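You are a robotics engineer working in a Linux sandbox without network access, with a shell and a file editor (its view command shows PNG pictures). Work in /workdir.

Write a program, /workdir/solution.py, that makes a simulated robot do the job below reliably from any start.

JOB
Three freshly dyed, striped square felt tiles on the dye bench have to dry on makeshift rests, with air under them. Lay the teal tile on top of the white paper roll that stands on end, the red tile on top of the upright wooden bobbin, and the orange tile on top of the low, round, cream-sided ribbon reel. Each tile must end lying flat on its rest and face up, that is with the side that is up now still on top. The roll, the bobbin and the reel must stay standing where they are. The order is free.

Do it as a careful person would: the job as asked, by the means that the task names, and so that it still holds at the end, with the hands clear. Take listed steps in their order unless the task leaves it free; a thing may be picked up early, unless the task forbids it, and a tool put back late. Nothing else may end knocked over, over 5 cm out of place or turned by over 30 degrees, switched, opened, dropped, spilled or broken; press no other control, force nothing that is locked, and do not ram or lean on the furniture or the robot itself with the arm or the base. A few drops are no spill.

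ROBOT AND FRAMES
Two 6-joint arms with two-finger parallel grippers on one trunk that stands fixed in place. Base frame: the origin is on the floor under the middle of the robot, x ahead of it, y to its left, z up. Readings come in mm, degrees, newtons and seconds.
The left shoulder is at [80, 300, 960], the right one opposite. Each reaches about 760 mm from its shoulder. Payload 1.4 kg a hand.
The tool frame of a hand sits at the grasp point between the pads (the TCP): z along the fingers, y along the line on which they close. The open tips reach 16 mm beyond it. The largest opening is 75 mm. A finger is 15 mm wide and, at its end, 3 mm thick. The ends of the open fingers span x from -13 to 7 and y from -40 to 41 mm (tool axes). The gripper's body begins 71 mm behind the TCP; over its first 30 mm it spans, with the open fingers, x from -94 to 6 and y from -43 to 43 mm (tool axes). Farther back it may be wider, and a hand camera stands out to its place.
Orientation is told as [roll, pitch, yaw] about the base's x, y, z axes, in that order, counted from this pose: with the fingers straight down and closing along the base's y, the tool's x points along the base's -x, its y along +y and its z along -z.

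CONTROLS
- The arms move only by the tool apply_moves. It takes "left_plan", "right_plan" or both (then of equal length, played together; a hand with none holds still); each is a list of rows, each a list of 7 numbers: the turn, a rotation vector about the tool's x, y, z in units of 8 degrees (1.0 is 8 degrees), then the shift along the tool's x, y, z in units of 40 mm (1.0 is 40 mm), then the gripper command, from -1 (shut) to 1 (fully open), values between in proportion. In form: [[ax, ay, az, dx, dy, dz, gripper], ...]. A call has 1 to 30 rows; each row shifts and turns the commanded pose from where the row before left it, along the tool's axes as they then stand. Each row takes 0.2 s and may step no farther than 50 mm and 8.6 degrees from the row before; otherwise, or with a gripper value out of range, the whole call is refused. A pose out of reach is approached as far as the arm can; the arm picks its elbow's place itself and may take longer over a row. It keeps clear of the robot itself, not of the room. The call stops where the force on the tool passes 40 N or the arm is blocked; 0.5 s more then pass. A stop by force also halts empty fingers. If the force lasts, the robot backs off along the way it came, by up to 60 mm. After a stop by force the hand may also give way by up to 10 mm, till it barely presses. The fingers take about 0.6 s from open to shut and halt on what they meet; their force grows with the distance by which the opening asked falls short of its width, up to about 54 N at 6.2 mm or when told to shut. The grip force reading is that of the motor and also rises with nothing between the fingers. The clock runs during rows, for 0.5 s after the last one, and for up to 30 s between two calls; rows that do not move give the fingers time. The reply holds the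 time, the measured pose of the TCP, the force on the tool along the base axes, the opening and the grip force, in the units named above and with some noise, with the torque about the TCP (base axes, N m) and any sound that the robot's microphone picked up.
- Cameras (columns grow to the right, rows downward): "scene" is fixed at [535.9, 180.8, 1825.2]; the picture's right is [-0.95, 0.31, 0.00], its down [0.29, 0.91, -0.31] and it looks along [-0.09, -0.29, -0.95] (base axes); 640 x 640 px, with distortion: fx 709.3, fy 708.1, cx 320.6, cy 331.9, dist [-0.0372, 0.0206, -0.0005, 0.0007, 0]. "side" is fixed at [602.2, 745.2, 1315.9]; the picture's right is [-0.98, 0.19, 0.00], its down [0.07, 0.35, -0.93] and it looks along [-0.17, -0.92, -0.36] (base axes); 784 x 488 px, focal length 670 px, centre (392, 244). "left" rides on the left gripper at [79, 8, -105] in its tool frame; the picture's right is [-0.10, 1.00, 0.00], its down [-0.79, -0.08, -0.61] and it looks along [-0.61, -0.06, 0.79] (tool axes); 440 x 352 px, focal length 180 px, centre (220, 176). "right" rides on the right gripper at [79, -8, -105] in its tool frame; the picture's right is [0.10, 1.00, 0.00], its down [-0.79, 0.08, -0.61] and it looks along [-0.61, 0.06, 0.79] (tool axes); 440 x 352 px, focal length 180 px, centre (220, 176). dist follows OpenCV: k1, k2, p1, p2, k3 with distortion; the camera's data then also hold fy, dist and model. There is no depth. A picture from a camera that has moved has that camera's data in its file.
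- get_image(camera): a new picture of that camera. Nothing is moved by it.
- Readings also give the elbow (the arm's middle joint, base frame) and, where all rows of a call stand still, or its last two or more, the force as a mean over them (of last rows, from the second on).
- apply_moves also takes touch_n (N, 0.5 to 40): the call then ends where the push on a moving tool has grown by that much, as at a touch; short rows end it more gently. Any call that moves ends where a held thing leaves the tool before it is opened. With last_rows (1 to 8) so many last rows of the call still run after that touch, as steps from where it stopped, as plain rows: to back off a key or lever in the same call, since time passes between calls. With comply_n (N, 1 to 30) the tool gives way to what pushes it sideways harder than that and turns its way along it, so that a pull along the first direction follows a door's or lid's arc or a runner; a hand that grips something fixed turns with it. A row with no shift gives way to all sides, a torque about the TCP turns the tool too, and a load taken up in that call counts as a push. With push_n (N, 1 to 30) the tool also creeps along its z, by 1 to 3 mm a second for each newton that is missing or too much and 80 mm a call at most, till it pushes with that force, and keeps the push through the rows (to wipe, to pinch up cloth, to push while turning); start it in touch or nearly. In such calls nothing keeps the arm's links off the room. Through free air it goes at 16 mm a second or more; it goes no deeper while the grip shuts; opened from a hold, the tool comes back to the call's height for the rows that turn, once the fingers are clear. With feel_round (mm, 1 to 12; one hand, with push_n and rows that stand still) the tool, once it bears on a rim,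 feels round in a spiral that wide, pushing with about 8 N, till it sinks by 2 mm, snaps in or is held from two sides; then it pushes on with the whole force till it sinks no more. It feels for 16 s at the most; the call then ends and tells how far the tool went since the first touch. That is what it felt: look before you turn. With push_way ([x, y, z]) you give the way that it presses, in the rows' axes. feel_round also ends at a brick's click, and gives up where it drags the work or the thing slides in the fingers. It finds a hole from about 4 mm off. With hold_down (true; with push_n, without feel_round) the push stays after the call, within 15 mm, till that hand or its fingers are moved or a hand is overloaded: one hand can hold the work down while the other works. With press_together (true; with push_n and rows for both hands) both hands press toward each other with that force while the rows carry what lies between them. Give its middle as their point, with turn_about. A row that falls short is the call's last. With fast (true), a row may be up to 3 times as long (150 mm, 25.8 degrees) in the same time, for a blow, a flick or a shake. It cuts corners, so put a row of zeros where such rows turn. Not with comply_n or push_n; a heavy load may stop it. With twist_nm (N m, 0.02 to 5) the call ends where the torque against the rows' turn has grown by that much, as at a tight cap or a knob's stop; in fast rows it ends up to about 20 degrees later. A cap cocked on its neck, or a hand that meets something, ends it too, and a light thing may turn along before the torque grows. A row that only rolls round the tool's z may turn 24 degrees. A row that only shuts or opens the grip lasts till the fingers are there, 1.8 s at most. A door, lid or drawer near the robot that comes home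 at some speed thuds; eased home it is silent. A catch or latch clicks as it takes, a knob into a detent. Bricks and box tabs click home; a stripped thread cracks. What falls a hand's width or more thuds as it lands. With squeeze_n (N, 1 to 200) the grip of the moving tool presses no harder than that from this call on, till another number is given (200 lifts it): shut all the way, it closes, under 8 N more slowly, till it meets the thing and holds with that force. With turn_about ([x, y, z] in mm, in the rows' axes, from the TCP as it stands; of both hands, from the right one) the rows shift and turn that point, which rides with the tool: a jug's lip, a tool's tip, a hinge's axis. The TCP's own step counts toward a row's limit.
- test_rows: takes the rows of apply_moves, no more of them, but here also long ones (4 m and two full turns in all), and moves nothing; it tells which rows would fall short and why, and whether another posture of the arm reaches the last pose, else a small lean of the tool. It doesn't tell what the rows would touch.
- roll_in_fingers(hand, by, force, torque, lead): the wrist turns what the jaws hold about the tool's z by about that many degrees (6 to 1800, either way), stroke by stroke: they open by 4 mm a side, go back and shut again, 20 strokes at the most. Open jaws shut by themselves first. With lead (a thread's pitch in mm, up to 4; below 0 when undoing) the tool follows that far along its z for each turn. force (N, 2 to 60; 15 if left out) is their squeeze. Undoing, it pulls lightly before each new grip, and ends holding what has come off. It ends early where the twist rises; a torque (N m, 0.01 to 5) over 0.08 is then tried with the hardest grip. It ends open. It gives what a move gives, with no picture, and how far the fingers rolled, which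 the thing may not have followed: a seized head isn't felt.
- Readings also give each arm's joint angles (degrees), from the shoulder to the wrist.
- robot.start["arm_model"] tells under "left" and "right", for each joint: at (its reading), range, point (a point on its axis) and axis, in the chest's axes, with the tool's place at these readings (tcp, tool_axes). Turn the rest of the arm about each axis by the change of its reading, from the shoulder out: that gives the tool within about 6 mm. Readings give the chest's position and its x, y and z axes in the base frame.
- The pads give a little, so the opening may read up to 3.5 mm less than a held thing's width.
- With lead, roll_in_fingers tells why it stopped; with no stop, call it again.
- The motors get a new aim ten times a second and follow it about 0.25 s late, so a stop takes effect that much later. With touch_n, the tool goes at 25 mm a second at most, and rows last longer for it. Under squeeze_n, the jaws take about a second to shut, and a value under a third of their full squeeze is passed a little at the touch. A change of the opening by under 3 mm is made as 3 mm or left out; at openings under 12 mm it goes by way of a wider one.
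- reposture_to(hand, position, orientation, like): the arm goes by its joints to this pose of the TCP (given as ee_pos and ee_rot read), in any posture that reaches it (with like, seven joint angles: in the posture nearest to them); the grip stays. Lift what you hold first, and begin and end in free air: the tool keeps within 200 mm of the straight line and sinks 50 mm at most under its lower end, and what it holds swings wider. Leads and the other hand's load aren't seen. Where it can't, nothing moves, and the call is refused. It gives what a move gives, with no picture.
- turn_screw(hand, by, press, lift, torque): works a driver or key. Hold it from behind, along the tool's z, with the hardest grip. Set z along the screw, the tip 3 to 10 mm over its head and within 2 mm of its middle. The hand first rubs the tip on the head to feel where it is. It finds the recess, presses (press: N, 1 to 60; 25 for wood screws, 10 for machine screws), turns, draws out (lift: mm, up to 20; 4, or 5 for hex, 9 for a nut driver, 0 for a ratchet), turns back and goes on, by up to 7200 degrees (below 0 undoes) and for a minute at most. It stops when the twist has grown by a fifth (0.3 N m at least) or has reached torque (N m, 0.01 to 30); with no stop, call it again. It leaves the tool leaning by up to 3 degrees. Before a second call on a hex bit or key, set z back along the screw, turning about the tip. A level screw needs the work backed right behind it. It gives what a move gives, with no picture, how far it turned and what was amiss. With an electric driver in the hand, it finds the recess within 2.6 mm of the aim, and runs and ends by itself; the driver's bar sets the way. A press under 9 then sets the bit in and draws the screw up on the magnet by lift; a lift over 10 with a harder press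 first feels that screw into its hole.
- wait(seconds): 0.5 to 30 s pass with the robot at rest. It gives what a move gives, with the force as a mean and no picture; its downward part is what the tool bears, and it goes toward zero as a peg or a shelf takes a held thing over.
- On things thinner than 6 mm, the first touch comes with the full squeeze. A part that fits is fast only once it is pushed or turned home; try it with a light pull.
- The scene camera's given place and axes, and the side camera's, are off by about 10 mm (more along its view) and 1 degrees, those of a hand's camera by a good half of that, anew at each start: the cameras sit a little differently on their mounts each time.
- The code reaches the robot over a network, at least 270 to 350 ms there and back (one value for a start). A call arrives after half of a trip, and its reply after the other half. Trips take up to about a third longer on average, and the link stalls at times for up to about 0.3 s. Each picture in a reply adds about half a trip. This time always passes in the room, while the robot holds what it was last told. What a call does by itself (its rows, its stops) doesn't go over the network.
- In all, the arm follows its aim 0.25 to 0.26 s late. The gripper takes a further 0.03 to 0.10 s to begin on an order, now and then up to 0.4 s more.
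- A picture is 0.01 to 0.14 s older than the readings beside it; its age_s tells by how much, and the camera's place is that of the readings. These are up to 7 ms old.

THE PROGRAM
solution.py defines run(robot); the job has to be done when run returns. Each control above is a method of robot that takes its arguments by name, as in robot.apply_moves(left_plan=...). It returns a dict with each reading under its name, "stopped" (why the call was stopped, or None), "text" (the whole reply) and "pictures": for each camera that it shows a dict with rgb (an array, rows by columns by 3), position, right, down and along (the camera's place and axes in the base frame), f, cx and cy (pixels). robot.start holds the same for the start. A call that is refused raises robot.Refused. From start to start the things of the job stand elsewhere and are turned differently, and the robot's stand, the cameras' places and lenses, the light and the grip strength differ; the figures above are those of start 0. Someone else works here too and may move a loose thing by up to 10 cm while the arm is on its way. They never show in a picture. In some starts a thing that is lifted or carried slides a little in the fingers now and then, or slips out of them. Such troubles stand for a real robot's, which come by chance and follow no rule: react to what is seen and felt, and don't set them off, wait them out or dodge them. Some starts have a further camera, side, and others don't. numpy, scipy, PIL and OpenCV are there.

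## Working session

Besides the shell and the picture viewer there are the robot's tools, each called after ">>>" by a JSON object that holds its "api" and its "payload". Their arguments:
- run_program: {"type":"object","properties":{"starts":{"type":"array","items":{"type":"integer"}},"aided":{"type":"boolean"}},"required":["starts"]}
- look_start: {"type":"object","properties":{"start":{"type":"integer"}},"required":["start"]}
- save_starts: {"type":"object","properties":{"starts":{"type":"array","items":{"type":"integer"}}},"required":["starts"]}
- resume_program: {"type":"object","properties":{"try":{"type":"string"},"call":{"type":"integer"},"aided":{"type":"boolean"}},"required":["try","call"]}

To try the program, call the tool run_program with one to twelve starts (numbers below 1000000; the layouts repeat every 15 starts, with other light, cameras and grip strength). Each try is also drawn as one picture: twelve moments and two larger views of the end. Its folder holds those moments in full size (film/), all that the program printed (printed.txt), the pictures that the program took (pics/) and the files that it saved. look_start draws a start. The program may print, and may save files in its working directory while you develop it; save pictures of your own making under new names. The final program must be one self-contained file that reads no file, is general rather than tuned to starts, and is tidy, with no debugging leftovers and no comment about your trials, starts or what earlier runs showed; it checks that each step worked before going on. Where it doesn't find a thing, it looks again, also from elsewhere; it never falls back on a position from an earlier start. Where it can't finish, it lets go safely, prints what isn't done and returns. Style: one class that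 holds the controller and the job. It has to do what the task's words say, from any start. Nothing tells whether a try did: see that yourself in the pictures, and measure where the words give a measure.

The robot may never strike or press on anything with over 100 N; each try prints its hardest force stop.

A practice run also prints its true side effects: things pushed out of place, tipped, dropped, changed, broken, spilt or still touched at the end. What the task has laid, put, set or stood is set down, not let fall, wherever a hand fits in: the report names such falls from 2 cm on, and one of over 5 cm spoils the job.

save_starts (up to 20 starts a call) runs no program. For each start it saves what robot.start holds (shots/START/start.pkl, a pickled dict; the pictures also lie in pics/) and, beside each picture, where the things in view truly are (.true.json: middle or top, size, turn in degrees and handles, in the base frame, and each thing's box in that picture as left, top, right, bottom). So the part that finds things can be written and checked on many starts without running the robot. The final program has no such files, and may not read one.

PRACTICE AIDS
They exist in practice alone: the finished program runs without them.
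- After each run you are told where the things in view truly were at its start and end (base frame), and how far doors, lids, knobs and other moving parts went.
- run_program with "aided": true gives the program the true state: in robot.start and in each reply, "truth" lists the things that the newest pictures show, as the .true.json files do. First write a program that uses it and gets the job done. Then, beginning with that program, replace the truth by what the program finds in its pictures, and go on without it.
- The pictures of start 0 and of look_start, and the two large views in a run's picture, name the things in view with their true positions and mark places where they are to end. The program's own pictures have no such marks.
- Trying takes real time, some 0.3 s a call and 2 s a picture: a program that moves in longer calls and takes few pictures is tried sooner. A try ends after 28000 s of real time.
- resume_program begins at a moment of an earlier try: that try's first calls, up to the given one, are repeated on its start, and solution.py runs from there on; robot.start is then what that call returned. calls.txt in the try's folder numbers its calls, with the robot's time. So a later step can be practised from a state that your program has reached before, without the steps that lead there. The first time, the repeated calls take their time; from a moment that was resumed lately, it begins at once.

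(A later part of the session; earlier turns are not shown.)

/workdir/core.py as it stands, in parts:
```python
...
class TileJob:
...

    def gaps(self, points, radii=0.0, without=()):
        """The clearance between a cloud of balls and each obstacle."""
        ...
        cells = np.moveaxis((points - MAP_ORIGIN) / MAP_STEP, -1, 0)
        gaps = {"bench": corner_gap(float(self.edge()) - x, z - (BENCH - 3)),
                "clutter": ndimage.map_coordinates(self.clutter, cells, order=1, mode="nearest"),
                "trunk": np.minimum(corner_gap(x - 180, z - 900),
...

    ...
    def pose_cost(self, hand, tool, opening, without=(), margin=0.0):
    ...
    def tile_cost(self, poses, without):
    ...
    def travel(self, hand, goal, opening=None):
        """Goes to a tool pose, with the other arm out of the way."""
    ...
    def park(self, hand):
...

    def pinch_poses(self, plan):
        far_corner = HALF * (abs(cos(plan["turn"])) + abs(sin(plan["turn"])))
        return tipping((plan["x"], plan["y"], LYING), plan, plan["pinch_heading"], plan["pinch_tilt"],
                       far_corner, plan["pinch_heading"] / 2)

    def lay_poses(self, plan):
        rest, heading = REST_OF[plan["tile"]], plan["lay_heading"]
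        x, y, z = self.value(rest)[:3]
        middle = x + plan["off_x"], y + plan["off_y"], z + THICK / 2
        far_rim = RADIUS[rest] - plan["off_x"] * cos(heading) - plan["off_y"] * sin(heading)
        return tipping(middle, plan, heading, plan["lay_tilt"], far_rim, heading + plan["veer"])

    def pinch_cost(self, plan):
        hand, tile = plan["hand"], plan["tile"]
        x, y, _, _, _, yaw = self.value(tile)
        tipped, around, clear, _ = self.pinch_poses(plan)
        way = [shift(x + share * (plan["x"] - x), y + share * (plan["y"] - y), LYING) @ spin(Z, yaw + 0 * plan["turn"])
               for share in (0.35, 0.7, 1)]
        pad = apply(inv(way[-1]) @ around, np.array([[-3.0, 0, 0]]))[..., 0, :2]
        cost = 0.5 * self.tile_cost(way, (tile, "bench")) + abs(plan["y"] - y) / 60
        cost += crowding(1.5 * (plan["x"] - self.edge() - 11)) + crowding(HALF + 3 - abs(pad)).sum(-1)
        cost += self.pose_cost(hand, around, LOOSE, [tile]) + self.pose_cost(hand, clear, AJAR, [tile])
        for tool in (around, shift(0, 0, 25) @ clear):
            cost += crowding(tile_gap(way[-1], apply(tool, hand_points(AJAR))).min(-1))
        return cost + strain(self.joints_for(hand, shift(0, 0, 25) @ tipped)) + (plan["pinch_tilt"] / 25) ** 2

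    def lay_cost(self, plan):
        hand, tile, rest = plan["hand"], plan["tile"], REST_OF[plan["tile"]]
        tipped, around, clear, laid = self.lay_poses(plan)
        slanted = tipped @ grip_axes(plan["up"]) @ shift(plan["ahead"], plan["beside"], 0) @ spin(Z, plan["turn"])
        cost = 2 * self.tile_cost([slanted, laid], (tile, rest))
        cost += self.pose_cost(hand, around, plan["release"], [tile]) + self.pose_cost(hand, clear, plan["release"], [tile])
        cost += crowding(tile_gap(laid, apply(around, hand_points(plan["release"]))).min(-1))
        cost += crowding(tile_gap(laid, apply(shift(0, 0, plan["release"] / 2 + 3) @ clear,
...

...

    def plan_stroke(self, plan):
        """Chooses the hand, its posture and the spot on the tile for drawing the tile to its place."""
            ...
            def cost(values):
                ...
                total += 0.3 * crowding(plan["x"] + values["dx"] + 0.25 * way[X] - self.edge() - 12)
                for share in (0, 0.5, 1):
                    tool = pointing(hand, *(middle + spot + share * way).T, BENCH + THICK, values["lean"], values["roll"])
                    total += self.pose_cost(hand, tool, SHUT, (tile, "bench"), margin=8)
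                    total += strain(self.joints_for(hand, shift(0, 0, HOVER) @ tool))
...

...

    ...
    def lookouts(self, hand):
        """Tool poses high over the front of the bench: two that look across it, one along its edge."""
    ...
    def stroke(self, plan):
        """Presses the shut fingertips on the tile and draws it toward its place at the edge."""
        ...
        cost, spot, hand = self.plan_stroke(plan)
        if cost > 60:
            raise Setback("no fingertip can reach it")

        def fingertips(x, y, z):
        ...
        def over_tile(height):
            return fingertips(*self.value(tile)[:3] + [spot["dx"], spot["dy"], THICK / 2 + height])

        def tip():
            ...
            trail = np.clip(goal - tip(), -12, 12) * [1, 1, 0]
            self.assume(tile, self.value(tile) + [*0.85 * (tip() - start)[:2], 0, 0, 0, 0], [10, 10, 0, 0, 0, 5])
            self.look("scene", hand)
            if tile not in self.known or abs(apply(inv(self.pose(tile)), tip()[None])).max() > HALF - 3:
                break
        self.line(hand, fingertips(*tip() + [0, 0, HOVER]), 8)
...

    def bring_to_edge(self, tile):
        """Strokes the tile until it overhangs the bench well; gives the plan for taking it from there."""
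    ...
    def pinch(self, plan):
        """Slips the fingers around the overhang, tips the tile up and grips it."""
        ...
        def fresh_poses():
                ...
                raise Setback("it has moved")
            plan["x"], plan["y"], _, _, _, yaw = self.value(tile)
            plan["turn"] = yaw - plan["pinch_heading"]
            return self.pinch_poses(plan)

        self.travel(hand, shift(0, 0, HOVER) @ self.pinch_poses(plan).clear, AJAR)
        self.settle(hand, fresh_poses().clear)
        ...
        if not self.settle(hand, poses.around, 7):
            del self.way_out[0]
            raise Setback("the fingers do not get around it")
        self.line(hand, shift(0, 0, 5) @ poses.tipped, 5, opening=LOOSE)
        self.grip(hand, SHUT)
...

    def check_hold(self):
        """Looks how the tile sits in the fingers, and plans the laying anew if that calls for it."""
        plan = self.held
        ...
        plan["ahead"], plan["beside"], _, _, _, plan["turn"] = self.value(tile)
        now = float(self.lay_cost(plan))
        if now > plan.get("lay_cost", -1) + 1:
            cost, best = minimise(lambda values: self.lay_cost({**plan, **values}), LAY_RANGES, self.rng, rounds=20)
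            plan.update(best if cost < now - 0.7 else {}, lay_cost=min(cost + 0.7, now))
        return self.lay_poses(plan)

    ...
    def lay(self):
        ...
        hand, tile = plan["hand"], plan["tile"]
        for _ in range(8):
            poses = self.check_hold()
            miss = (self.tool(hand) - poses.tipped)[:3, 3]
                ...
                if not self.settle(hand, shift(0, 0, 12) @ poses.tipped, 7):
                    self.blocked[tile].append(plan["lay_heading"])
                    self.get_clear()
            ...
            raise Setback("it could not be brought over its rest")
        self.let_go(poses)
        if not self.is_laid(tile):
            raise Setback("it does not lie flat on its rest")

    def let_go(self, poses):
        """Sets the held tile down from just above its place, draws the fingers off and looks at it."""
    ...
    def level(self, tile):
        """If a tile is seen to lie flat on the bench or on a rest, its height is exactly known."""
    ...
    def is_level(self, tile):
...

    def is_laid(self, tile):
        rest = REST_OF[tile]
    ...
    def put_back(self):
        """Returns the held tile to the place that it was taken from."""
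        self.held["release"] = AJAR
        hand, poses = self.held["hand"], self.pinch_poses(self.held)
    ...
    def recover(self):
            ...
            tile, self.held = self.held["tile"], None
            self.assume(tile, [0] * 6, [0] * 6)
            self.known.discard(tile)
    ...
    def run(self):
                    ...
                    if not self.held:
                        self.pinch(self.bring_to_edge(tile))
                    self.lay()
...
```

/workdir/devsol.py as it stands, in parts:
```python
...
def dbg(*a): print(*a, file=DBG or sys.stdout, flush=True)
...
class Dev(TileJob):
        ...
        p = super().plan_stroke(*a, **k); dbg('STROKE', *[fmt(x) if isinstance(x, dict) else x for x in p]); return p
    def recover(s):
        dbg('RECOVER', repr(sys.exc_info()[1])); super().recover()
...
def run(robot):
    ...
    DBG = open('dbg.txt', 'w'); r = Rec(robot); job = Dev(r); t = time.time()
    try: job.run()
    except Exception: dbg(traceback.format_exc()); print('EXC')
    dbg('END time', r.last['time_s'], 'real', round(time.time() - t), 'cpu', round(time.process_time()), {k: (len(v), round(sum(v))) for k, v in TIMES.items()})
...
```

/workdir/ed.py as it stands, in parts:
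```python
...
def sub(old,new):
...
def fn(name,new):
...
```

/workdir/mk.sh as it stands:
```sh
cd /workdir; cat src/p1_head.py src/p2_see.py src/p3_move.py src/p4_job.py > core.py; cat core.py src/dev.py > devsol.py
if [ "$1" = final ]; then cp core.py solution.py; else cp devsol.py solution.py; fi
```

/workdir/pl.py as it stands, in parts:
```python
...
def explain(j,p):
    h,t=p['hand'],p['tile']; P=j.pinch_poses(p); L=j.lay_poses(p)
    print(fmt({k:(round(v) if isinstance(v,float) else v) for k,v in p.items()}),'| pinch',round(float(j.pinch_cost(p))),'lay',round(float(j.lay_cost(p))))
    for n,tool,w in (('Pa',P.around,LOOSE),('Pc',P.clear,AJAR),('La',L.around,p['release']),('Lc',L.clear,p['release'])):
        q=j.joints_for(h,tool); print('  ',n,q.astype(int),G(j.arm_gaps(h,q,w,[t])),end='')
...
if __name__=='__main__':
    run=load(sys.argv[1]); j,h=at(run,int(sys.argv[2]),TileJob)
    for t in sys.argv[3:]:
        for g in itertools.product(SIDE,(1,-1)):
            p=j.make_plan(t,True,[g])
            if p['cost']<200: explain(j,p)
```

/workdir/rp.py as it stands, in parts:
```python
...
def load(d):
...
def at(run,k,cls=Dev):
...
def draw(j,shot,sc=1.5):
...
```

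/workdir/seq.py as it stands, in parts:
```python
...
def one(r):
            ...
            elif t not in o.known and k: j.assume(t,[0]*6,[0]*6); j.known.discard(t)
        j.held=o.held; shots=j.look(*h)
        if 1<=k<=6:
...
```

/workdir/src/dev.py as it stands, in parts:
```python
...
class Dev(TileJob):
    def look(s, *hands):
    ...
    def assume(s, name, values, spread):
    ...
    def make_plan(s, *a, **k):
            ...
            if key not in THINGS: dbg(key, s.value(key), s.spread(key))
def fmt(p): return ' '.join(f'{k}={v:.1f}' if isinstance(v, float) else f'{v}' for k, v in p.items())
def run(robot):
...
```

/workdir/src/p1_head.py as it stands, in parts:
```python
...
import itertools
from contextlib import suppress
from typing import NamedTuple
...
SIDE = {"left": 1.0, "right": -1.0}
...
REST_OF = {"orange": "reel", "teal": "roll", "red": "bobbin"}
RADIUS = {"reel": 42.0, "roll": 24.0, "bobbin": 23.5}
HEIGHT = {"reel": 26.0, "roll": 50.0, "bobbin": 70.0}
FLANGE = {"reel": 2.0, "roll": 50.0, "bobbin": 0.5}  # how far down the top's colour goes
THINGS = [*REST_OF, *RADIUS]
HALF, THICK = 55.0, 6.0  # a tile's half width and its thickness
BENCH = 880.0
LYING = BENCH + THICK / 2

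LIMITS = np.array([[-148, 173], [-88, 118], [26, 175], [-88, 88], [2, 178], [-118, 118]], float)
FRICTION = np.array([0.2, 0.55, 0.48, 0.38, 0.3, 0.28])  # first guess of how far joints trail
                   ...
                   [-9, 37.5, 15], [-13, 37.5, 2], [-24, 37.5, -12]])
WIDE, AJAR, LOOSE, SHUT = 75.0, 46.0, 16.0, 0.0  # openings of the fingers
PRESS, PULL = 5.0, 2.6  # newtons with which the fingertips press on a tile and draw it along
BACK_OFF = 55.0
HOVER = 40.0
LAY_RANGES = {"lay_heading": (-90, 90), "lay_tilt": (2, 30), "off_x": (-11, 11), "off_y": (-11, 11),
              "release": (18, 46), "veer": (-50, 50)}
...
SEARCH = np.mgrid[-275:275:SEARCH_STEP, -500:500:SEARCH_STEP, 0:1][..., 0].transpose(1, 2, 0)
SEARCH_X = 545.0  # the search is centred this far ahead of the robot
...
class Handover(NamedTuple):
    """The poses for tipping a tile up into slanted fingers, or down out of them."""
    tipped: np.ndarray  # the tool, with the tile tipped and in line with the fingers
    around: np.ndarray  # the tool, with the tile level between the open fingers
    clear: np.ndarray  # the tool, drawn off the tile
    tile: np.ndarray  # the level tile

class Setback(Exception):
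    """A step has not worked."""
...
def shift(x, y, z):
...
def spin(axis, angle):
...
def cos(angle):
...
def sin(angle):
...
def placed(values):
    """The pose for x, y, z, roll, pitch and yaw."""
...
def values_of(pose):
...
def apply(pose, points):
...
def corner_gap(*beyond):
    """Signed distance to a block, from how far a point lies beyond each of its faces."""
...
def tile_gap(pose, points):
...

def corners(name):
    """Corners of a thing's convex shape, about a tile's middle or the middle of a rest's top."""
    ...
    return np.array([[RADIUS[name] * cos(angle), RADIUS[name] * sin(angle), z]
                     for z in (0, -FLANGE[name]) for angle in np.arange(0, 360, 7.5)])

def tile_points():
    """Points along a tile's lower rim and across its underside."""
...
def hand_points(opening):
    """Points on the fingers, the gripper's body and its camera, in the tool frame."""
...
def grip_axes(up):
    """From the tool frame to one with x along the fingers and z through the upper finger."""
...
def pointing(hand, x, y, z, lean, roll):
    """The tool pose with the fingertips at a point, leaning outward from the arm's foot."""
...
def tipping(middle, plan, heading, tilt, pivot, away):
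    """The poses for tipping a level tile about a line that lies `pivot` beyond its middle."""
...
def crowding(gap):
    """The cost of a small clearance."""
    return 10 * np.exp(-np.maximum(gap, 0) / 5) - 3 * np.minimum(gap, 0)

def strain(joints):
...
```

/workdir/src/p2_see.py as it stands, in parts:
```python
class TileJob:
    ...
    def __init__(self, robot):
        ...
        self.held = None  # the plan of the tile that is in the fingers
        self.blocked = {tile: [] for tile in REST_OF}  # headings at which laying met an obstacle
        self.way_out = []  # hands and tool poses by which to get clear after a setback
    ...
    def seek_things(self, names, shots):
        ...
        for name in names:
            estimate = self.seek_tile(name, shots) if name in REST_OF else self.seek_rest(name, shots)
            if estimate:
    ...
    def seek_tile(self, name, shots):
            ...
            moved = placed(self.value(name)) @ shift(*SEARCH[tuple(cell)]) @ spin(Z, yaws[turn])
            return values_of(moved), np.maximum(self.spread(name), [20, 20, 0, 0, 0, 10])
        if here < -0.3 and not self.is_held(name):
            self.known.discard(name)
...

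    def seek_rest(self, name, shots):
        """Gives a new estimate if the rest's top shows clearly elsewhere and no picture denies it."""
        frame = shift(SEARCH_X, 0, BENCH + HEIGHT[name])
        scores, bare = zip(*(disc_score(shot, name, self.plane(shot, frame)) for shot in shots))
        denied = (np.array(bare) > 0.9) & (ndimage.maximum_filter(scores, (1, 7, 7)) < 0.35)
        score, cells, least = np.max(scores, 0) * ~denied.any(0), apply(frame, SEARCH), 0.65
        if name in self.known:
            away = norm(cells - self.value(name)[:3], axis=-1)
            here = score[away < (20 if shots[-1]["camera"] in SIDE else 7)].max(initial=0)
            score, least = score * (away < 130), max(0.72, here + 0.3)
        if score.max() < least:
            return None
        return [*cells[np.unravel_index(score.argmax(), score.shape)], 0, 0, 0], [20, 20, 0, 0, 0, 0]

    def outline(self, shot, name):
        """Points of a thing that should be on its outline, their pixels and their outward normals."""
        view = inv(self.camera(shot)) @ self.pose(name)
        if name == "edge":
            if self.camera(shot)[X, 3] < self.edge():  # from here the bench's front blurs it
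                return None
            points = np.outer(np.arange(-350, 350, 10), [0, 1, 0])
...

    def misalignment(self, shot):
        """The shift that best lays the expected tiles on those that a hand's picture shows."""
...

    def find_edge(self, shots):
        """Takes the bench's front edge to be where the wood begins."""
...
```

View /workdir/v/a.png

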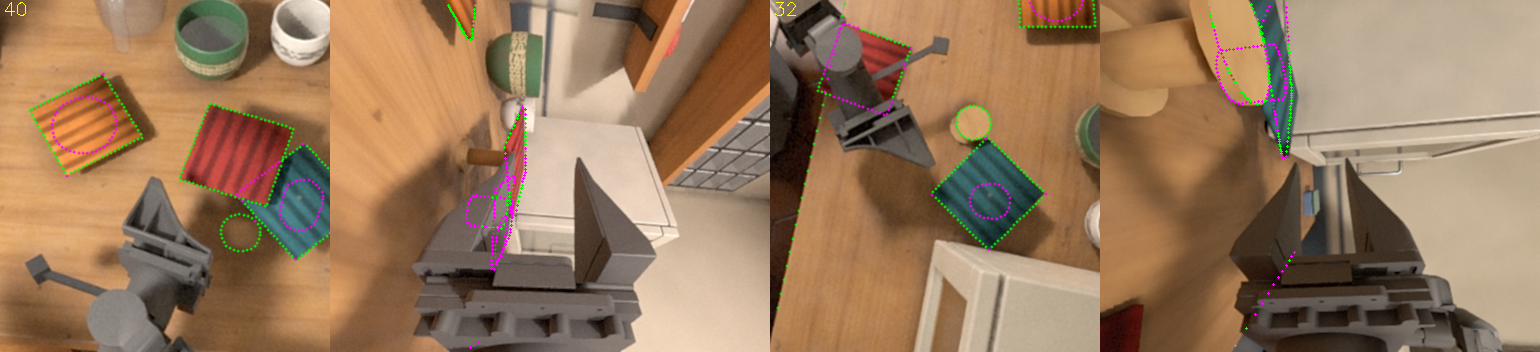

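```bash
cd /workdir && cat > e.py <<'EOF'
from ed import *
fn('seek_rest','''    def seek_rest(self, name, shots):
        """Gives a new estimate if the rest's top shows clearly elsewhere and its old place is seen empty."""
        frame = shift(SEARCH_X, 0, BENCH + HEIGHT[name])
        cells, score, empty, least = apply(frame, SEARCH), 0, False, 0.65
        for shot in shots:
            sight = self.camera(shot)[:3, 3] - cells
            steep = sight[..., Z] > 0.35 * norm(sight, axis=-1)
            fit, bare = disc_score(shot, name, self.plane(shot, frame))
            score = np.maximum(score, fit * steep)
            empty = empty | steep & (bare > 0.9) & (ndimage.maximum_filter(fit, 9) < 0.35)
        score *= ~empty
        if name in self.known:
            away = norm(cells - self.value(name)[:3], axis=-1)
            here = score[away < (20 if shots[-1]["camera"] in SIDE else 7)].max(initial=0)
            score *= away < (130 if empty[away < 3].all() else 2 * RADIUS[name])
            least = max(0.75, here + 0.3)
        if score.max() < least:
            return None
        return [*cells[np.unravel_index(score.argmax(), score.shape)], 0, 0, 0], [20, 20, 0, 0, 0, 0]
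''')
sub('''            return values_of(moved), np.maximum(self.spread(name), [20, 20, 0, 0, 0, 10])
''','''            fallen = not self.is_held(name) and moved[Z, 3] > LYING + 1
            return values_of(moved), ANYHOW if fallen else np.maximum(self.spread(name), [20, 20, 0, 0, 0, 10])
''')
sub('''LYING = BENCH + THICK / 2
''','''LYING = BENCH + THICK / 2
ANYHOW = [20, 20, 15, 10, 10, 10]  # the spread in the estimate of a tile that has fallen
''')
sub('''    def misalignment(self, shot):''','''    def heights(self, shot):
        """For each pixel, how high the highest of the things that show there is."""
        image, view = np.zeros_like(shot["seen"]), inv(self.camera(shot))
        for height, name in sorted((self.pose(name)[Z, 3], name) for name in self.known.intersection(THINGS)):
            body = apply(view @ self.pose(name), corners(name, HEIGHT))
            if body[:, Z].min() > 15:
                cv2.fillConvexPoly(image, cv2.convexHull(project(shot, body).round().astype(np.int32)), height)
        return image

    def misalignment(self, shot):''')
sub("def corners(name):","def corners(name, depths=FLANGE):")
sub("for z in (0, -FLANGE[name])","for z in (0, -depths[name])")
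fn('fit','''    def matches(self, shot, reach, slip):
        """For each thing in the picture: points of its outline, the pixels where they show, their normals."""
        heights = self.heights(shot)
        for name in sorted(self.known):
            outline = self.outline(shot, name)
            if outline is None:
                continue
            points, expected, normals = outline
            pixels, found = trace(shot, "wood" if name == "edge" else name, expected + slip, normals, reach)
            beside = (pixels + 4 * normals)[None]
            found &= sample(heights, beside - slip)[0] < self.pose(name)[Z, 3] + 1  # hidden by another thing
            if name != "edge" and not (self.is_held(name) and shot["camera"] in SIDE):
                found &= sample(shot["pale"], beside)[0] < 0.5  # hidden by an arm
            if found.sum() > max(5, 0.15 * len(found)):
                self.sighted[name] = max(self.sighted[name], found.mean())
                yield shot, name, points[found], pixels[found], normals[found]

    def fit(self, shots):
        """An iterated Kalman update on outlines, which are sought ever nearer to the estimate."""
        def misses(states):
            views = {id(shot): inv(self.camera(shot, states)) for shot in shots}
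            return [((project(shot, apply(views[id(shot)] @ self.pose(name, states), points)) - pixels)
                     * normals).sum(-1) for shot, name, points, pixels, normals in matches]

        prior = self.state.copy(), self.cov.copy()
        slips = [self.misalignment(shot) if shot["camera"] in SIDE else np.zeros(2) for shot in shots]
        for reach in (10, 8, 5, 3, 2):
            self.sighted = dict.fromkeys(THINGS + ["edge"], 0.0)
            matches = [match for shot, slip in zip(shots, slips) for match in self.matches(shot, reach, slip)]
            for tolerance in (3 * reach, reach / 2, reach / 4) if np.any(slips) else (reach / 3, reach / 4):
                self.correct(prior, misses, tolerance)
            slips = np.zeros_like(slips)
''')
sub('''    def find_edge(self, shots):''','''    def find_slant(self, tile, shots):
        """Finds how high and how slanted a tile lies, from pictures taken in several places."""
        def cost(values):
            poses = placed(np.column_stack(list(values.values())))
            total = 0
            for shot in shots:
                view = inv(self.camera(shot)) @ poses
                inner, outer = project(shot, apply(view, 0.9 * face)), project(shot, apply(view, 1.15 * rim))
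                total += sample(shot["wood"] - shot[tile], inner).mean(1) + sample(shot[tile], outer).mean(1)
            return total

        face = tile_points() * [1, 1, 0]
        rim = face[abs(face).max(1) == HALF]
        x, y, _, _, _, yaw = self.value(tile)
        ranges = {"x": (x - 50, x + 50), "y": (y - 50, y + 50), "z": (LYING, LYING + 80),
                  "roll": (-50, 50), "pitch": (-50, 50), "yaw": (yaw - 45, yaw + 45)}
        self.assume(tile, list(minimise(cost, ranges, self.rng, rounds=50)[1].values()), [5] * 6)
        self.fit(shots)

    def find_edge(self, shots):''')
sub("    return 10 * np.exp(-np.maximum(gap, 0) / 5) - 3 * np.minimum(gap, 0)","    return 10 * (np.exp(-np.maximum(gap, 0) / 5) - np.minimum(gap, 0))")
sub('''BACK_OFF = 55.0''','''HOPELESS = 90.0  # a plan that costs more runs into something
BACK_OFF = 55.0''')
fn('tipping','''def tipping(tile, plan, tilt, pivot, veer):
    """The poses for tipping a tile about a line that lies `pivot` beyond its middle."""
    facing = tile @ spin(Z, -plan["turn"])
    grasp = shift(-plan["ahead"], -plan["beside"], 0)
    hinge, slant, to_tool = shift(pivot, 0, -THICK / 2), spin(Y, tilt), grip_axes(plan["up"]).T
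    back = shift(-BACK_OFF * cos(veer), -BACK_OFF * sin(veer), 0)
    return Handover(tipped=facing @ hinge @ slant @ inv(hinge) @ grasp @ to_tool,
                    around=facing @ grasp @ slant @ to_tool, clear=facing @ back @ grasp @ slant @ to_tool, tile=tile)
''')
sub("with the tile level between the open fingers\n    clear","with the resting tile between the open fingers\n    clear")
sub("# the level tile","# the resting tile")
fn('pinch_poses','''    def pinch_poses(self, plan):
        _, _, z, roll, pitch, yaw = plan["lying"]
        tile = placed(np.stack(np.broadcast_arrays(plan["x"], plan["y"], z, roll, pitch, yaw + 0 * plan["turn"]), -1))
        far_corner = HALF * (abs(cos(plan["turn"])) + abs(sin(plan["turn"])))
        perched = z > LYING + 1 and np.hypot(roll, pitch) < 1
        return tipping(tile, plan, plan["pinch_tilt"], min(RADIUS.values()) if perched else far_corner,
                       -plan["pinch_heading"] / 2)
''')
fn('lay_poses','''    def lay_poses(self, plan):
        rest, heading = REST_OF[plan["tile"]], plan["lay_heading"]
        tile = self.pose(rest) @ shift(plan["off_x"], plan["off_y"], THICK / 2) @ spin(Z, heading + plan["turn"])
        far_rim = RADIUS[rest] - plan["off_x"] * cos(heading) - plan["off_y"] * sin(heading)
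        return tipping(tile, plan, plan["lay_tilt"], far_rim, plan["veer"])

    def handover_cost(self, plan, poses, opening):
        """The cost of having the fingers around the resting tile, and of their way in or out."""
        hand, without = plan["hand"], [plan["tile"]]
        cost = self.pose_cost(hand, poses.around, opening, without) + self.pose_cost(hand, poses.clear, opening, without)
        cost += self.pose_cost(hand, poses.tipped, THICK, without) / 2
        for tool in (poses.around, shift(0, 0, opening / 2 + 3) @ poses.clear):
            cost += crowding(tile_gap(poses.tile, apply(tool, hand_points(opening))).min(-1))
        return cost + strain(self.joints_for(hand, shift(0, 0, HOVER) @ poses.tipped))

    def blocked_cost(self, plan, heading):
        return sum(20 * np.exp(-((plan[heading] - angle) / 25) ** 2) for angle in self.blocked[plan["tile"], heading])
''')
sub("self.blocked = {tile: [] for tile in REST_OF}  # headings at which laying met an obstacle","self.blocked = defaultdict(list)  # headings at which the hand met an obstacle")
sub("from contextlib","from collections import defaultdict\nfrom contextlib")
fn('pinch_cost','''    def pinch_cost(self, plan):
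        poses = self.pinch_poses(plan)
        pad = apply(inv(poses.tile) @ poses.around, np.array([[-3.0, 0, 0]]))[..., 0, :2]
        cost = self.handover_cost(plan, poses, plan["gape"]) + self.blocked_cost(plan, "pinch_heading")
        cost += crowding(1.5 * (plan["x"] - self.edge() - 11)) + crowding(HALF + 3 - abs(pad)).sum(-1)
        return cost + (plan["pinch_tilt"] / 25) ** 2

    def slide_cost(self, plan):
        x, y, _, _, _, yaw = self.value(plan["tile"])
        way = [shift(x + share * (plan["x"] - x), y + share * (plan["y"] - y), LYING) @ spin(Z, yaw)
               for share in (0.25, 0.5, 0.75, 1)]
        return self.tile_cost(way, (plan["tile"], "bench")) / 4 + abs(plan["y"] - y) / 60
''')
fn('lay_cost','''    def lay_cost(self, plan):
        poses = self.lay_poses(plan)
        slanted = poses.tipped @ grip_axes(plan["up"]) @ shift(plan["ahead"], plan["beside"], 0) @ spin(Z, plan["turn"])
        cost = self.handover_cost(plan, poses, plan["release"]) + self.blocked_cost(plan, "lay_heading")
        cost += 2 * self.tile_cost([slanted, poses.tile], (plan["tile"], REST_OF[plan["tile"]]))
        return cost + (plan["off_x"] ** 2 + plan["off_y"] ** 2) / 16 + (plan["lay_tilt"] / 18) ** 2
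''')
fn('make_plan','''    def make_plan(self, tile, slide, grips=GRIPS):
        """Chooses the grasp together with the way to lay the tile; with `slide`, also where to draw it."""
        x, y, _, _, _, yaw = lying = self.value(tile)
        ranges = {**PINCH_RANGES, **LAY_RANGES}
        if slide:
            lying = x, y, LYING, 0, 0, yaw
            ranges.update(x=(self.edge() + 17, self.edge() + 30), y=(y - 120, y + 120))

        def whole(values):
            return {"tile": tile, "hand": hand, "up": up, "lying": lying, "x": x, "y": y,
                    "turn": yaw - values["pinch_heading"], **values}

        def cost(values):
            plan = whole(values)
            return self.pinch_cost(plan) + self.lay_cost(plan) + (self.slide_cost(plan) if slide else 0)

        options = []
        for hand, up in grips:
            least, best = minimise(cost, ranges, self.rng, rounds=40)
            options.append({**whole(best), "cost": least})
        return min(options, key=lambda plan: plan["cost"])
''')
sub('''LAY_RANGES = {''','''GRIPS = tuple(itertools.product(SIDE, (1, -1)))  # a hand, and which of its fingers is up
PINCH_RANGES = {"ahead": (25, 70), "beside": (-50, 50), "pinch_heading": (-85, 85), "pinch_tilt": (2, 45),
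                "gape": (26, 60)}
LAY_RANGES = {''')
sub("WIDE, AJAR, LOOSE, SHUT = 75.0, 46.0, 16.0, 0.0","WIDE, LOOSE, SHUT = 75.0, 16.0, 0.0")
sub('self.pinch_poses(plan).clear, AJAR)','self.pinch_poses(plan).clear, plan["gape"])')
sub('self.held["release"] = AJAR','self.held["release"] = self.held["gape"]')
sub('''            plan["x"], plan["y"], _, _, _, yaw = self.value(tile)
''','''            plan["x"], plan["y"], _, _, _, yaw = plan["lying"] = self.value(tile)
''')
sub('''            del self.way_out[0]
''','''            del self.way_out[0]
            self.blocked[tile, "pinch_heading"].append(plan["pinch_heading"])
''')
sub('self.blocked[tile].append(plan["lay_heading"])','self.blocked[tile, "lay_heading"].append(plan["lay_heading"])')
sub('''        now = float(self.lay_cost(plan))
        if now > plan.get("lay_cost", -1) + 1:
            cost, best = minimise(lambda values: self.lay_cost({**plan, **values}), LAY_RANGES, self.rng, rounds=20)
            plan.update(best if cost < now - 0.7 else {}, lay_cost=min(cost + 0.7, now))
''','''        least, best = minimise(lambda values: self.lay_cost({**plan, **values}), LAY_RANGES, self.rng)
        if least < 0.9 * self.lay_cost(plan) - reluctance:
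            plan.update(best)
        if self.lay_cost(plan) > HOPELESS:
            raise Setback("there is no room to lay it as it is held")
''')
sub("def check_hold(self):","def check_hold(self, reluctance):")
sub("and plans the laying anew if that calls for it.","and plans the laying anew if that gains enough.")
sub('''        for _ in range(8):
            poses = self.check_hold()''','''        for attempt in range(8):
            poses = self.check_hold(reluctance=attempt ** 2)''')
sub('''    def is_laid(self, tile):''','''    def is_on_bench(self, tile):
        return apply(self.pose(tile), tile_points())[:, Z].min() < BENCH + 10

    def is_laid(self, tile):''')
fn('bring_to_edge','''    def make_ready(self, tile):
        """Strokes the tile until the fingers can get around it; gives the plan for taking it."""
        wish = None
        for attempt in range(6):
            self.inspect(tile)
            x, y, z, _, _, yaw = self.value(tile)
            if z > LYING + 10:
                plan = self.make_plan(tile, slide=False)
                if plan["cost"] < (HOPELESS / 2 if self.is_on_bench(tile) else HOPELESS):
                    return plan
            if not self.is_on_bench(tile):
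                raise Setback("it lies where it cannot be taken")
            if wish is None or abs(sin(2 * (yaw - wish["lying"][5]))) > sin(20) or abs(y - wish["y"]) > 125:
                wish = self.make_plan(tile, slide=True)
            if x < self.edge() + 35:
                plan = self.make_plan(tile, slide=False, grips=[(wish["hand"], wish["up"])] * 2)
                if plan["cost"] < min(wish["cost"] + 1 + 2 * attempt, HOPELESS):
                    return plan
            self.stroke(wish)
        raise Setback("it could not be drawn to the edge")
''')
fn('require','''    def inspect(self, tile):
        """Looks again, from more and more places, until the tile's lie and its rest are known."""
        needed = {tile, REST_OF[tile]}
        if needed <= self.known and self.is_level(tile):
            return
        for lookout in (1, 0, 2):
            shots = []
            for hand in SIDE:
                self.travel(hand, self.lookouts(hand)[lookout], WIDE)
                shots += self.look(hand)
                self.park(hand)
            shots += self.look("scene")
            if needed <= self.known:
                self.find_slant(tile, shots)
                self.level(tile)
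                if self.sighted[tile] > 0.5:
                    return
        raise Setback("it or its rest cannot be found")
''')
sub('self.assume(tile, [0] * 6, [0] * 6)','self.assume(tile, [0] * 6, ANYHOW)')
sub('''        self.let_go(poses)
        if not self.is_laid(tile):''','''        self.let_go(poses)
        self.inspect(tile)
        if not self.is_laid(tile):''')
sub("self.pinch(self.bring_to_edge(tile))","self.pinch(self.make_ready(tile))")
sub("if cost > 60:","if cost > HOPELESS:")
# strokes on a slanted tile
sub('''                    tool = pointing(hand, *(middle + spot + share * way).T, BENCH + THICK, values["lean"], values["roll"])
''','''                    tool = pointing(hand, *(middle + spot + share * way).T, BENCH + THICK, values["lean"], values["roll"])
''')
sub('''                for share in (0, 0.5, 1):
                    tool = pointing''','''                total += (self.surface(tile, spot) - BENCH - THICK) / 2
                for share in (0, 0.5, 1):
                    tool = pointing''')
sub('''    def plan_stroke(self, plan):''','''    def surface(self, tile, spot):
        """The height of the tile's face at a spot, given from its middle."""
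        pose = self.pose(tile)
        return pose[Z, 3] + (THICK / 2 - spot @ pose[:2, Z]) / pose[Z, Z]

    def plan_stroke(self, plan):''')
sub('''            return fingertips(*self.value(tile)[:3] + [spot["dx"], spot["dy"], THICK / 2 + height])
''','''            offset = np.array([spot["dx"], spot["dy"]])
            return fingertips(*self.value(tile)[:2] + offset, self.surface(tile, offset) + height)
''')
sub('''            self.assume(tile, self.value(tile) + [*0.85 * (tip() - start)[:2], 0, 0, 0, 0], [10, 10, 0, 0, 0, 5])
            self.look("scene", hand)
            if tile not in self.known or abs''','''            self.assume(tile, self.value(tile) + [*0.85 * (tip() - start)[:2], 0, 0, 0, 0],
                        [10, 10, 0, 0, 0, 5] if self.is_level(tile) else ANYHOW)
            self.look("scene", hand)
            if not self.is_level(tile) or abs''')
EOF
python3 e.py; sh mk.sh; sed -i "s/('Pa',P.around,LOOSE),('Pc',P.clear,AJAR)/('Pa',P.around,p['gape']),('Pc',P.clear,p['gape'])/; s/for k,v in p.items()})/for k,v in p.items() if k!='lying'})/; s/TileJob)$/TileJob); j.blocked=defaultdict(list)/" pl.py; sed -i "s/for k, v in p.items())/for k, v in p.items() if k != 'lying')/" src/dev.py; sh mk.sh; time python3 pl.py 014_start8 7 orange teal red | grep -v "^   "
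```

```text
orange left 1 356 257 -38 61 2 39 41 60 -9 18 -2 1 31 -50 16 | pinch 7 lay 9
orange left -1 358 293 39 63 -2 -39 41 60 5 18 -1 0 30 -43 16 | pinch 7 lay 8
orange right 1 355 257 -40 60 -3 41 41 60 0 19 -3 0 30 -47 17 | pinch 8 lay 10
orange right -1 358 150 0 36 50 0 45 60 17 19 -1 -3 31 -32 23 | pinch 10 lay 11
teal left 1 356 -171 20 30 -45 -1 44 60 -16 13 -1 1 44 -38 16 | pinch 10 lay 4
teal left -1 357 -290 61 55 15 -42 41 60 6 12 0 3 35 -35 12 | pinch 7 lay 5
teal right 1 353 -291 -3 47 31 22 41 60 -14 11 -1 1 42 20 12 | pinch 9 lay 3
teal right -1 357 -291 59 54 11 -39 41 60 19 14 -1 0 42 -13 10 | pinch 7 lay 3
red left 1 351 -73 -39 25 39 0 41 60 -52 3 -2 -1 46 38 11 | pinch 9 lay 2
red left -1 358 -74 5 33 45 -44 40 60 -25 5 -1 0 46 6 8 | pinch 7 lay 1
red right 1 358 -69 -78 48 -15 39 42 60 41 12 -1 -1 46 1 9 | pinch 7 lay 2
red right -1 358 -73 1 25 48 -40 40 60 -21 2 -1 -1 46 50 8 | pinch 7 lay 1
real	0m12.438s
user	0m12.226s
sys	0m0.396s
```

```bash
cd /workdir && cat > e.py <<'EOF'
from ed import *
sub('''        return cost + (plan["pinch_tilt"] / 25) ** 2
''','''        cost += crowding(self.bench_gap(apply(poses.around, hand_points(LOOSE))).min(-1))
        return cost + (plan["pinch_tilt"] / 25) ** 2 + np.maximum(plan["pinch_tilt"] - 30, 0) / 4
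''')
sub('''        gaps = {"bench": corner_gap(float(self.edge()) - x, z - (BENCH - 3)),
''','''        gaps = {"bench": self.bench_gap(points),
''')
sub('''    def gaps(self, points''','''    def bench_gap(self, points):
        return corner_gap(float(self.edge()) - points[..., X], points[..., Z] - (BENCH - 3))

    def gaps(self, points''')
EOF
python3 e.py; sh mk.sh; python3 pl.py 014_start8 7 orange teal | cut -c1-260; python3 pl.py 014_start0 17 teal| cut -c1-300;  python3 pl.py 014_start2 33 red| cut -c1-300
```

```text
orange left 1 348 256 -45 64 -6 46 39 60 -13 18 -1 0 30 -50 22 | pinch 14 lay 8
   Pa [ 49  15 126  46 142   4] {}   Pc [ 61  17 125  58 139  21] {'trunk': 6}   La [ 28  34 120 -44 105 -89] {}   Lc [ 22  28 131 -50 101 -91] {}{}
orange left -1 349 182 45 63 6 -45 38 60 -6 18 -2 0 31 44 23 | pinch 14 lay 8
   Pa [-14 -13 158   3  48  38] {}   Pc [-28 -23 161  22  42  21] {'trunk': 6}   La [ 20  32 123 -46 104  90] {}   Lc [ 28  28 130 -48 111  92] {}{}
orange right 1 348 257 -63 61 -26 64 45 53 4 18 -1 1 31 -44 27 | pinch 19 lay 8
   Pa [61 35 93  3 89 84] {'bench': 5}   Pc [ 65  27 108  -2  91  87] {}   La [ 46  51  80 -19 129 103] {}   Lc [ 53  51  80 -17 135 106] {}{}
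orange right -1 354 170 1 46 47 -1 45 52 -5 18 -2 -1 31 1 38 | pinch 28 lay 8
   Pa [ 76  49  66  46 136 -23] {}   Pc [ 82  48  68  52 137 -14] {'trunk': 1}   La [ 49  62  59  -6 142 -70] {}   Lc [ 54  54  73 -10 146 -67] {}{}
teal left 1 357 -173 26 41 -35 -7 45 58 -26 19 0 1 44 -3 34 | pinch 28 lay 4
   Pa [ 73  48  71  39 132 -35] {}   Pc [ 80  45  75  43 134 -27] {'trunk': 1}   La [ 46  59  63 -12 111 -87] {}   Lc [ 47  48  85 -23 112 -86] {}{}
teal left -1 352 -291 68 55 26 -48 39 60 3 13 0 2 37 0 17 | pinch 12 lay 4
   Pa [ 67  42  89  -1 106  98] {}   Pc [ 72  35 101  -6 109 101] {'trunk': 6}   La [ 53  70  45  -3 145 103] {}   Lc [ 57  61  62  -9 149 107] {}{}
teal right 1 354 -326 -26 33 -45 45 38 60 8 17 1 3 46 -23 18 | pinch 13 lay 5
   Pa [-35   0 142  25  42   8] {}   Pc [-48   0 143  41  41 -12] {'trunk': 6}   La [ 16  29 119 -42  97  89] {}   Lc [ 20  21 131 -47 101  90] {}{}
teal right -1 351 -291 82 45 40 -62 45 53 5 17 0 0 46 -14 19 | pinch 17 lay 3
   Pa [ 36  10 127  47 137   8] {'bench': 5}   Pc [ 48  10 128  56 134  23] {}   La [ 18  28 122 -47 103 -89] {}   Lc [ 22  20 135 -52 107 -88] {}{}
teal left 1 402 -139 -14 50 2 5 26 60 -56 18 -1 1 46 -49 37 | pinch 5 lay 28
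   Pa [ 72  61  55  41 149 -25] {}   Pc [ 78  62  53  53 151 -12] {}   La [  27   56   69  -16   62 -101] {}   Lc [  22   54   73  -16   56 -103] {}{'clutt': 4, 'bobbi': 1}
teal left -1 399 -202 26 62 -18 -35 27 60 -8 12 -1 2 42 -17 38 | pinch 9 lay 29
   Pa [ 57  31 121 -35 109  99] {}   Pc [ 63  25 131 -38 114 102] {}   La [ 36  54  80 -33 116  94] {}   Lc [ 37  44  99 -42 117  94] {}{'clutt': 5, 'bobbi': 0}
teal right 1 402 -216 -47 62 -11 39 28 60 -30 6 -3 5 43 -49 36 | pinch 5 lay 31
   Pa [-19   0 159 -23  40  53] {}   Pc [-31  -8 164  -7  33  38] {}   La [ 33  51  88 -36 153 104] {}   Lc [ 39  56  78 -27 158 107] {}{'clutt': 4, 'bobbi': 1}
teal right -1 400 -209 16 58 -32 -24 27 60 3 11 -1 2 40 -42 38 | pinch 9 lay 29
   Pa [ 53  18 131   6 151 -24] {}   Pc [ 63  18 130  26 154  -2] {}   La [ 32  46  95 -39 119 -82] {}   Lc [ 38  44 100 -40 126 -80] {}{'clutt': 4, 'bobbi': 1}
red left 1 395 -34 69 45 31 -77 24 60 -67 21 -1 1 46 -22 26 | pinch 5 lay 20
   Pa [  36   17  150  -50   53 -105] {}   Pc [  35    9  163  -54   53 -105] {}   La [  25   30  108  -23   52 -103] {}   Lc [  18   26  113  -22   46 -107] {}{'teal': 1}
red left -1 394 11 30 45 24 -38 27 47 -71 20 0 -2 45 48 30 | pinch 7 lay 22
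   Pa [ 37  11 155 -49  89  92] {}   Pc [ 42   2 166 -51  93  94] {}   La [16 46 77 -1 40 66] {}   Lc [15 35 96 -9 39 65] {}{'teal': 0}
red right 1 397 17 -40 60 -3 32 28 54 30 2 0 0 46 -45 24 | pinch 5 lay 18
   Pa [ 44   8 153 -46 101  98] {}   Pc [ 51   0 164 -46 107 102] {}   La [ 18  30 127 -68  79  92] {}   Lc [ 24  25 138 -74  84  92] {}{'teal': 1}
red right -1 396 13 9 53 -8 -17 30 60 41 7 1 -3 43 5 28 | pinch 7 lay 21
   Pa [ 69  44  83  40 152  -6] {}   Pc [ 76  45  80  54 152   8] {}   La [ 25  29 128 -65  74 -88] {}   Lc [ 21  22 141 -72  70 -89] {}{'teal': 0}
```

```bash
cd /workdir && cat > e.py <<'EOF'
from ed import *
sub("def tipping(tile, plan, tilt, pivot, veer):","def tipping(tile, plan, tilt, pivot, back_off, veer):")
sub("back = shift(-BACK_OFF * cos(veer), -BACK_OFF * sin(veer), 0)","back = shift(-back_off * cos(veer), -back_off * sin(veer), 0)")
sub('''                       -plan["pinch_heading"] / 2)''','''                       plan["run_up"], -plan["pinch_heading"] / 2)''')
sub('far_rim, plan["veer"])','far_rim, BACK_OFF, plan["veer"])')
sub('''"gape": (26, 60)}''','''"gape": (26, 56), "run_up": (35, 60)}''')
EOF
python3 e.py; sh mk.sh; python3 pl.py 014_start8 7 orange teal red| grep -v "^  "; sed -i 's/^        j.held=o.held; shots/        if k>int(os.environ.get("K",99)): break\n        j.held=o.held; shots/' seq.py; K=32 python3 seq.py 014_start2 014_start3 014_start6 014_start1; grep -c "assume \(roll\|bobbin\|reel\)" v/seq_014*
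```

```text
orange left 1 350 257 -42 64 -3 42 30 56 35 -13 18 -1 0 31 -26 18 | pinch 10 lay 8
orange left -1 352 280 43 64 5 -43 31 49 35 7 18 -1 0 30 20 19 | pinch 11 lay 8
orange right 1 349 257 -42 63 -6 43 30 56 35 0 18 -1 1 31 -19 19 | pinch 10 lay 9
orange right -1 356 256 -85 52 -39 85 21 56 35 12 18 -1 1 29 0 21 | pinch 13 lay 8
teal left 1 352 -292 104 39 37 -85 21 55 35 -25 14 -1 2 46 50 15 | pinch 12 lay 3
teal left -1 356 -290 64 58 23 -45 35 55 35 5 11 0 2 35 -2 14 | pinch 10 lay 5
teal right 1 350 -290 -14 34 -50 33 40 56 35 6 16 0 1 45 -40 14 | pinch 11 lay 3
teal right -1 354 -291 62 59 18 -43 30 54 35 18 13 -1 1 40 -5 12 | pinch 9 lay 3
red left 1 356 -74 -40 53 4 0 38 56 35 -23 3 -2 1 44 38 14 | pinch 13 lay 1
red left -1 354 -73 8 37 48 -47 38 56 35 -35 3 0 0 46 9 10 | pinch 10 lay 1
red right 1 352 -72 -86 44 -39 46 38 56 35 -3 3 -1 0 45 2 11 | pinch 10 lay 1
red right -1 357 -114 6 36 48 -45 35 56 35 -8 3 0 -1 45 -6 11 | pinch 9 lay 1
014_start2 held rms [0.7 0.5 2.1] worst [ 0.2 -0.6 3.8 25. ] | tiles rms [0.4 0.4 0. ] worst [-0.7 -1.4 0. 19. ] | rests rms [0.3 0.3 0. ] worst [-0.1 0.8 -0. 15. ] | off [-3.1 3. ]
014_start3 held rms [0.4 0.2 1. ] worst [ 0.5 -0.1 2.2 25. ] | tiles rms [1.4 1.4 2.6] worst [-7.1 5.3 17. 31. ] | rests rms [0.6 1. 1.9] worst [-0.3 -6.6 12. 31. ] | off [-9.6 1.3]
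014_start6 held rms [0.5 0.9 1.3] worst [ 0.6 -2.2 2.8 13. ] | tiles rms [0.5 0.5 0.1] worst [-0.6 -2. -0. 9. ] | rests rms [4.3 1.1 0. ] worst [-19. -3.1 0. 31. ] | off [0.9 1. ]
014_start1 held rms [0.6 0.7 0.9] worst [-0.6 1.3 1. 15. ] | tiles rms [0.7 0.8 0.2] worst [-0.1 1.9 -1.5 16. ] | rests rms [3.6 4.6 0. ] worst [-18.1 -23.3 0. 10. ] | off [1.2 1.2]
v/seq_014_start1.txt:5
v/seq_014_start2.txt:3
v/seq_014_start3.txt:3
v/seq_014_start6.txt:4
```

```bash
cd /workdir && grep -A1 "assume \(roll\|bobbin\|reel\)" v/seq_014_start1.txt | tail -5 | cut -c1-160; grep -A1 "assume \(roll\|bobbin\|reel\)" v/seq_014_start6.txt | tail -2 | cut -c1-160; python3 rp.py 014_start1 9 10 > /dev/null;  python3 - <<'EOF'
from rp import *
run=load('014_start1'); row=[]
for k in (9,10):
    j,h=at(run,k); s=j.look(*h)[0]; c=project(s,apply(inv(j.camera(s)),np.array([[615,50,950.]])))[0]; row.append(cv2.getRectSubPix(draw(j,s,2.5),(400,300),tuple(float(v) for v in c*2.5)))
cv2.imwrite('v/a.png',np.hstack(row))
EOF
```

```text
  assume bobbin [600.   27.5 950.    0.    0.    0. ]
  look8 sl ora 1,-0 (0.8) tea 3,0 (0.9) red 2,-0 (0.9) ree 1,1 (0.7) rol 2,1 (1.0) bob -16,-23 (0.9) edge 381.9 (0.0) 1.6s
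--
  assume bobbin [617.5  50.  950.    0.    0.    0. ]
  look11 sl ora 1,-1 (0.9) tea 3,-0 (0.9) red 2,-0 (1.0) ree 1,0 (0.7) rol 2,1 (0.9) bob 2,1 (1.0) edge 382.1 (0.0) 0.7s
  assume bobbin [ 612.5 -255.   950.     0.     0.     0. ]
  look32 sr ora 0,1 (1.0) tea 1,1,1 (0.9) red 1,1 (0.9) ree 1,1 (0.0) rol 1,1 (1.0) bob 1,1 (1.0) edge 382.0 (0.9) 1.5s
  look0 sl ora 1,-1 (0.7) tea 3,-0 (0.9) red 2,-0 (0.9) ree 1,0 (0.7) rol 2,1 (1.0) bob -17,-23 (0.5) edge 382.0 (0.0) 0.8s
  look1 sl ora 2,-1 (0.8) tea 3,-0 (0.9) red 2,-0 (0.9) ree 1,0 (0.7) rol 2,1 (0.9) bob -16,-23 (0.6) edge 382.0 (0.0) 0.7s
```

View /workdir/v/a.png

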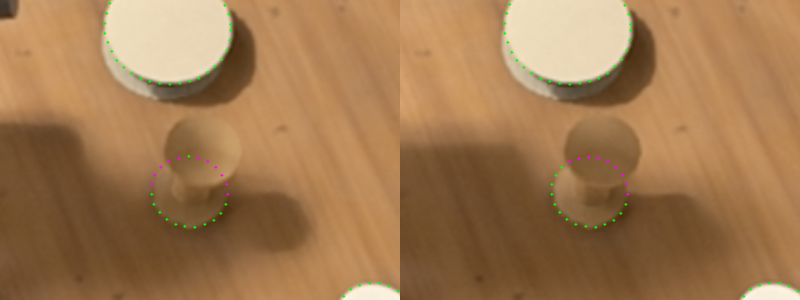

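```bash
cd /workdir && cat > e.py <<'EOF'
from ed import *
sub('''            score = np.maximum(score, fit * steep)
''','''            beyond = cells - sight * HEIGHT[name] / np.maximum(sight[..., Z:], 1)
            own_foot = (away > 12) & (norm(beyond[..., :2] - self.value(name)[:2], axis=-1) < 12)
            score = np.maximum(score, fit * (steep & ~own_foot))
''')
sub('''            away = norm(cells - self.value(name)[:3], axis=-1)
            here =''','''            here =''')
sub('''0, False, 0.65
''','''0, False, 0.65
        away = norm(cells - self.value(name)[:3], axis=-1)
''')
sub('''    try: job.run()
''','''    try: job.run(); job.verdict()
''')
sub('''    def recover(s):''','''    def verdict(s):
        dbg('VERDICT', [(t, s.is_laid(t)) for t in REST_OF])
    def recover(s):''')
EOF
python3 e.py; sh mk.sh; K=14 python3 seq.py 014_start1
```

```text
014_start1 held rms [0.2 0.6 0.8] worst [ 0.2 0.9 -1.1 14. ] | tiles rms [1. 0.5 0. ] worst [ 1.7 -0.2 0. 9. ] | rests rms [0.4 0.5 0. ] worst [0.3 1. 0. 8. ] | off [ 1.7 -0.5]
```

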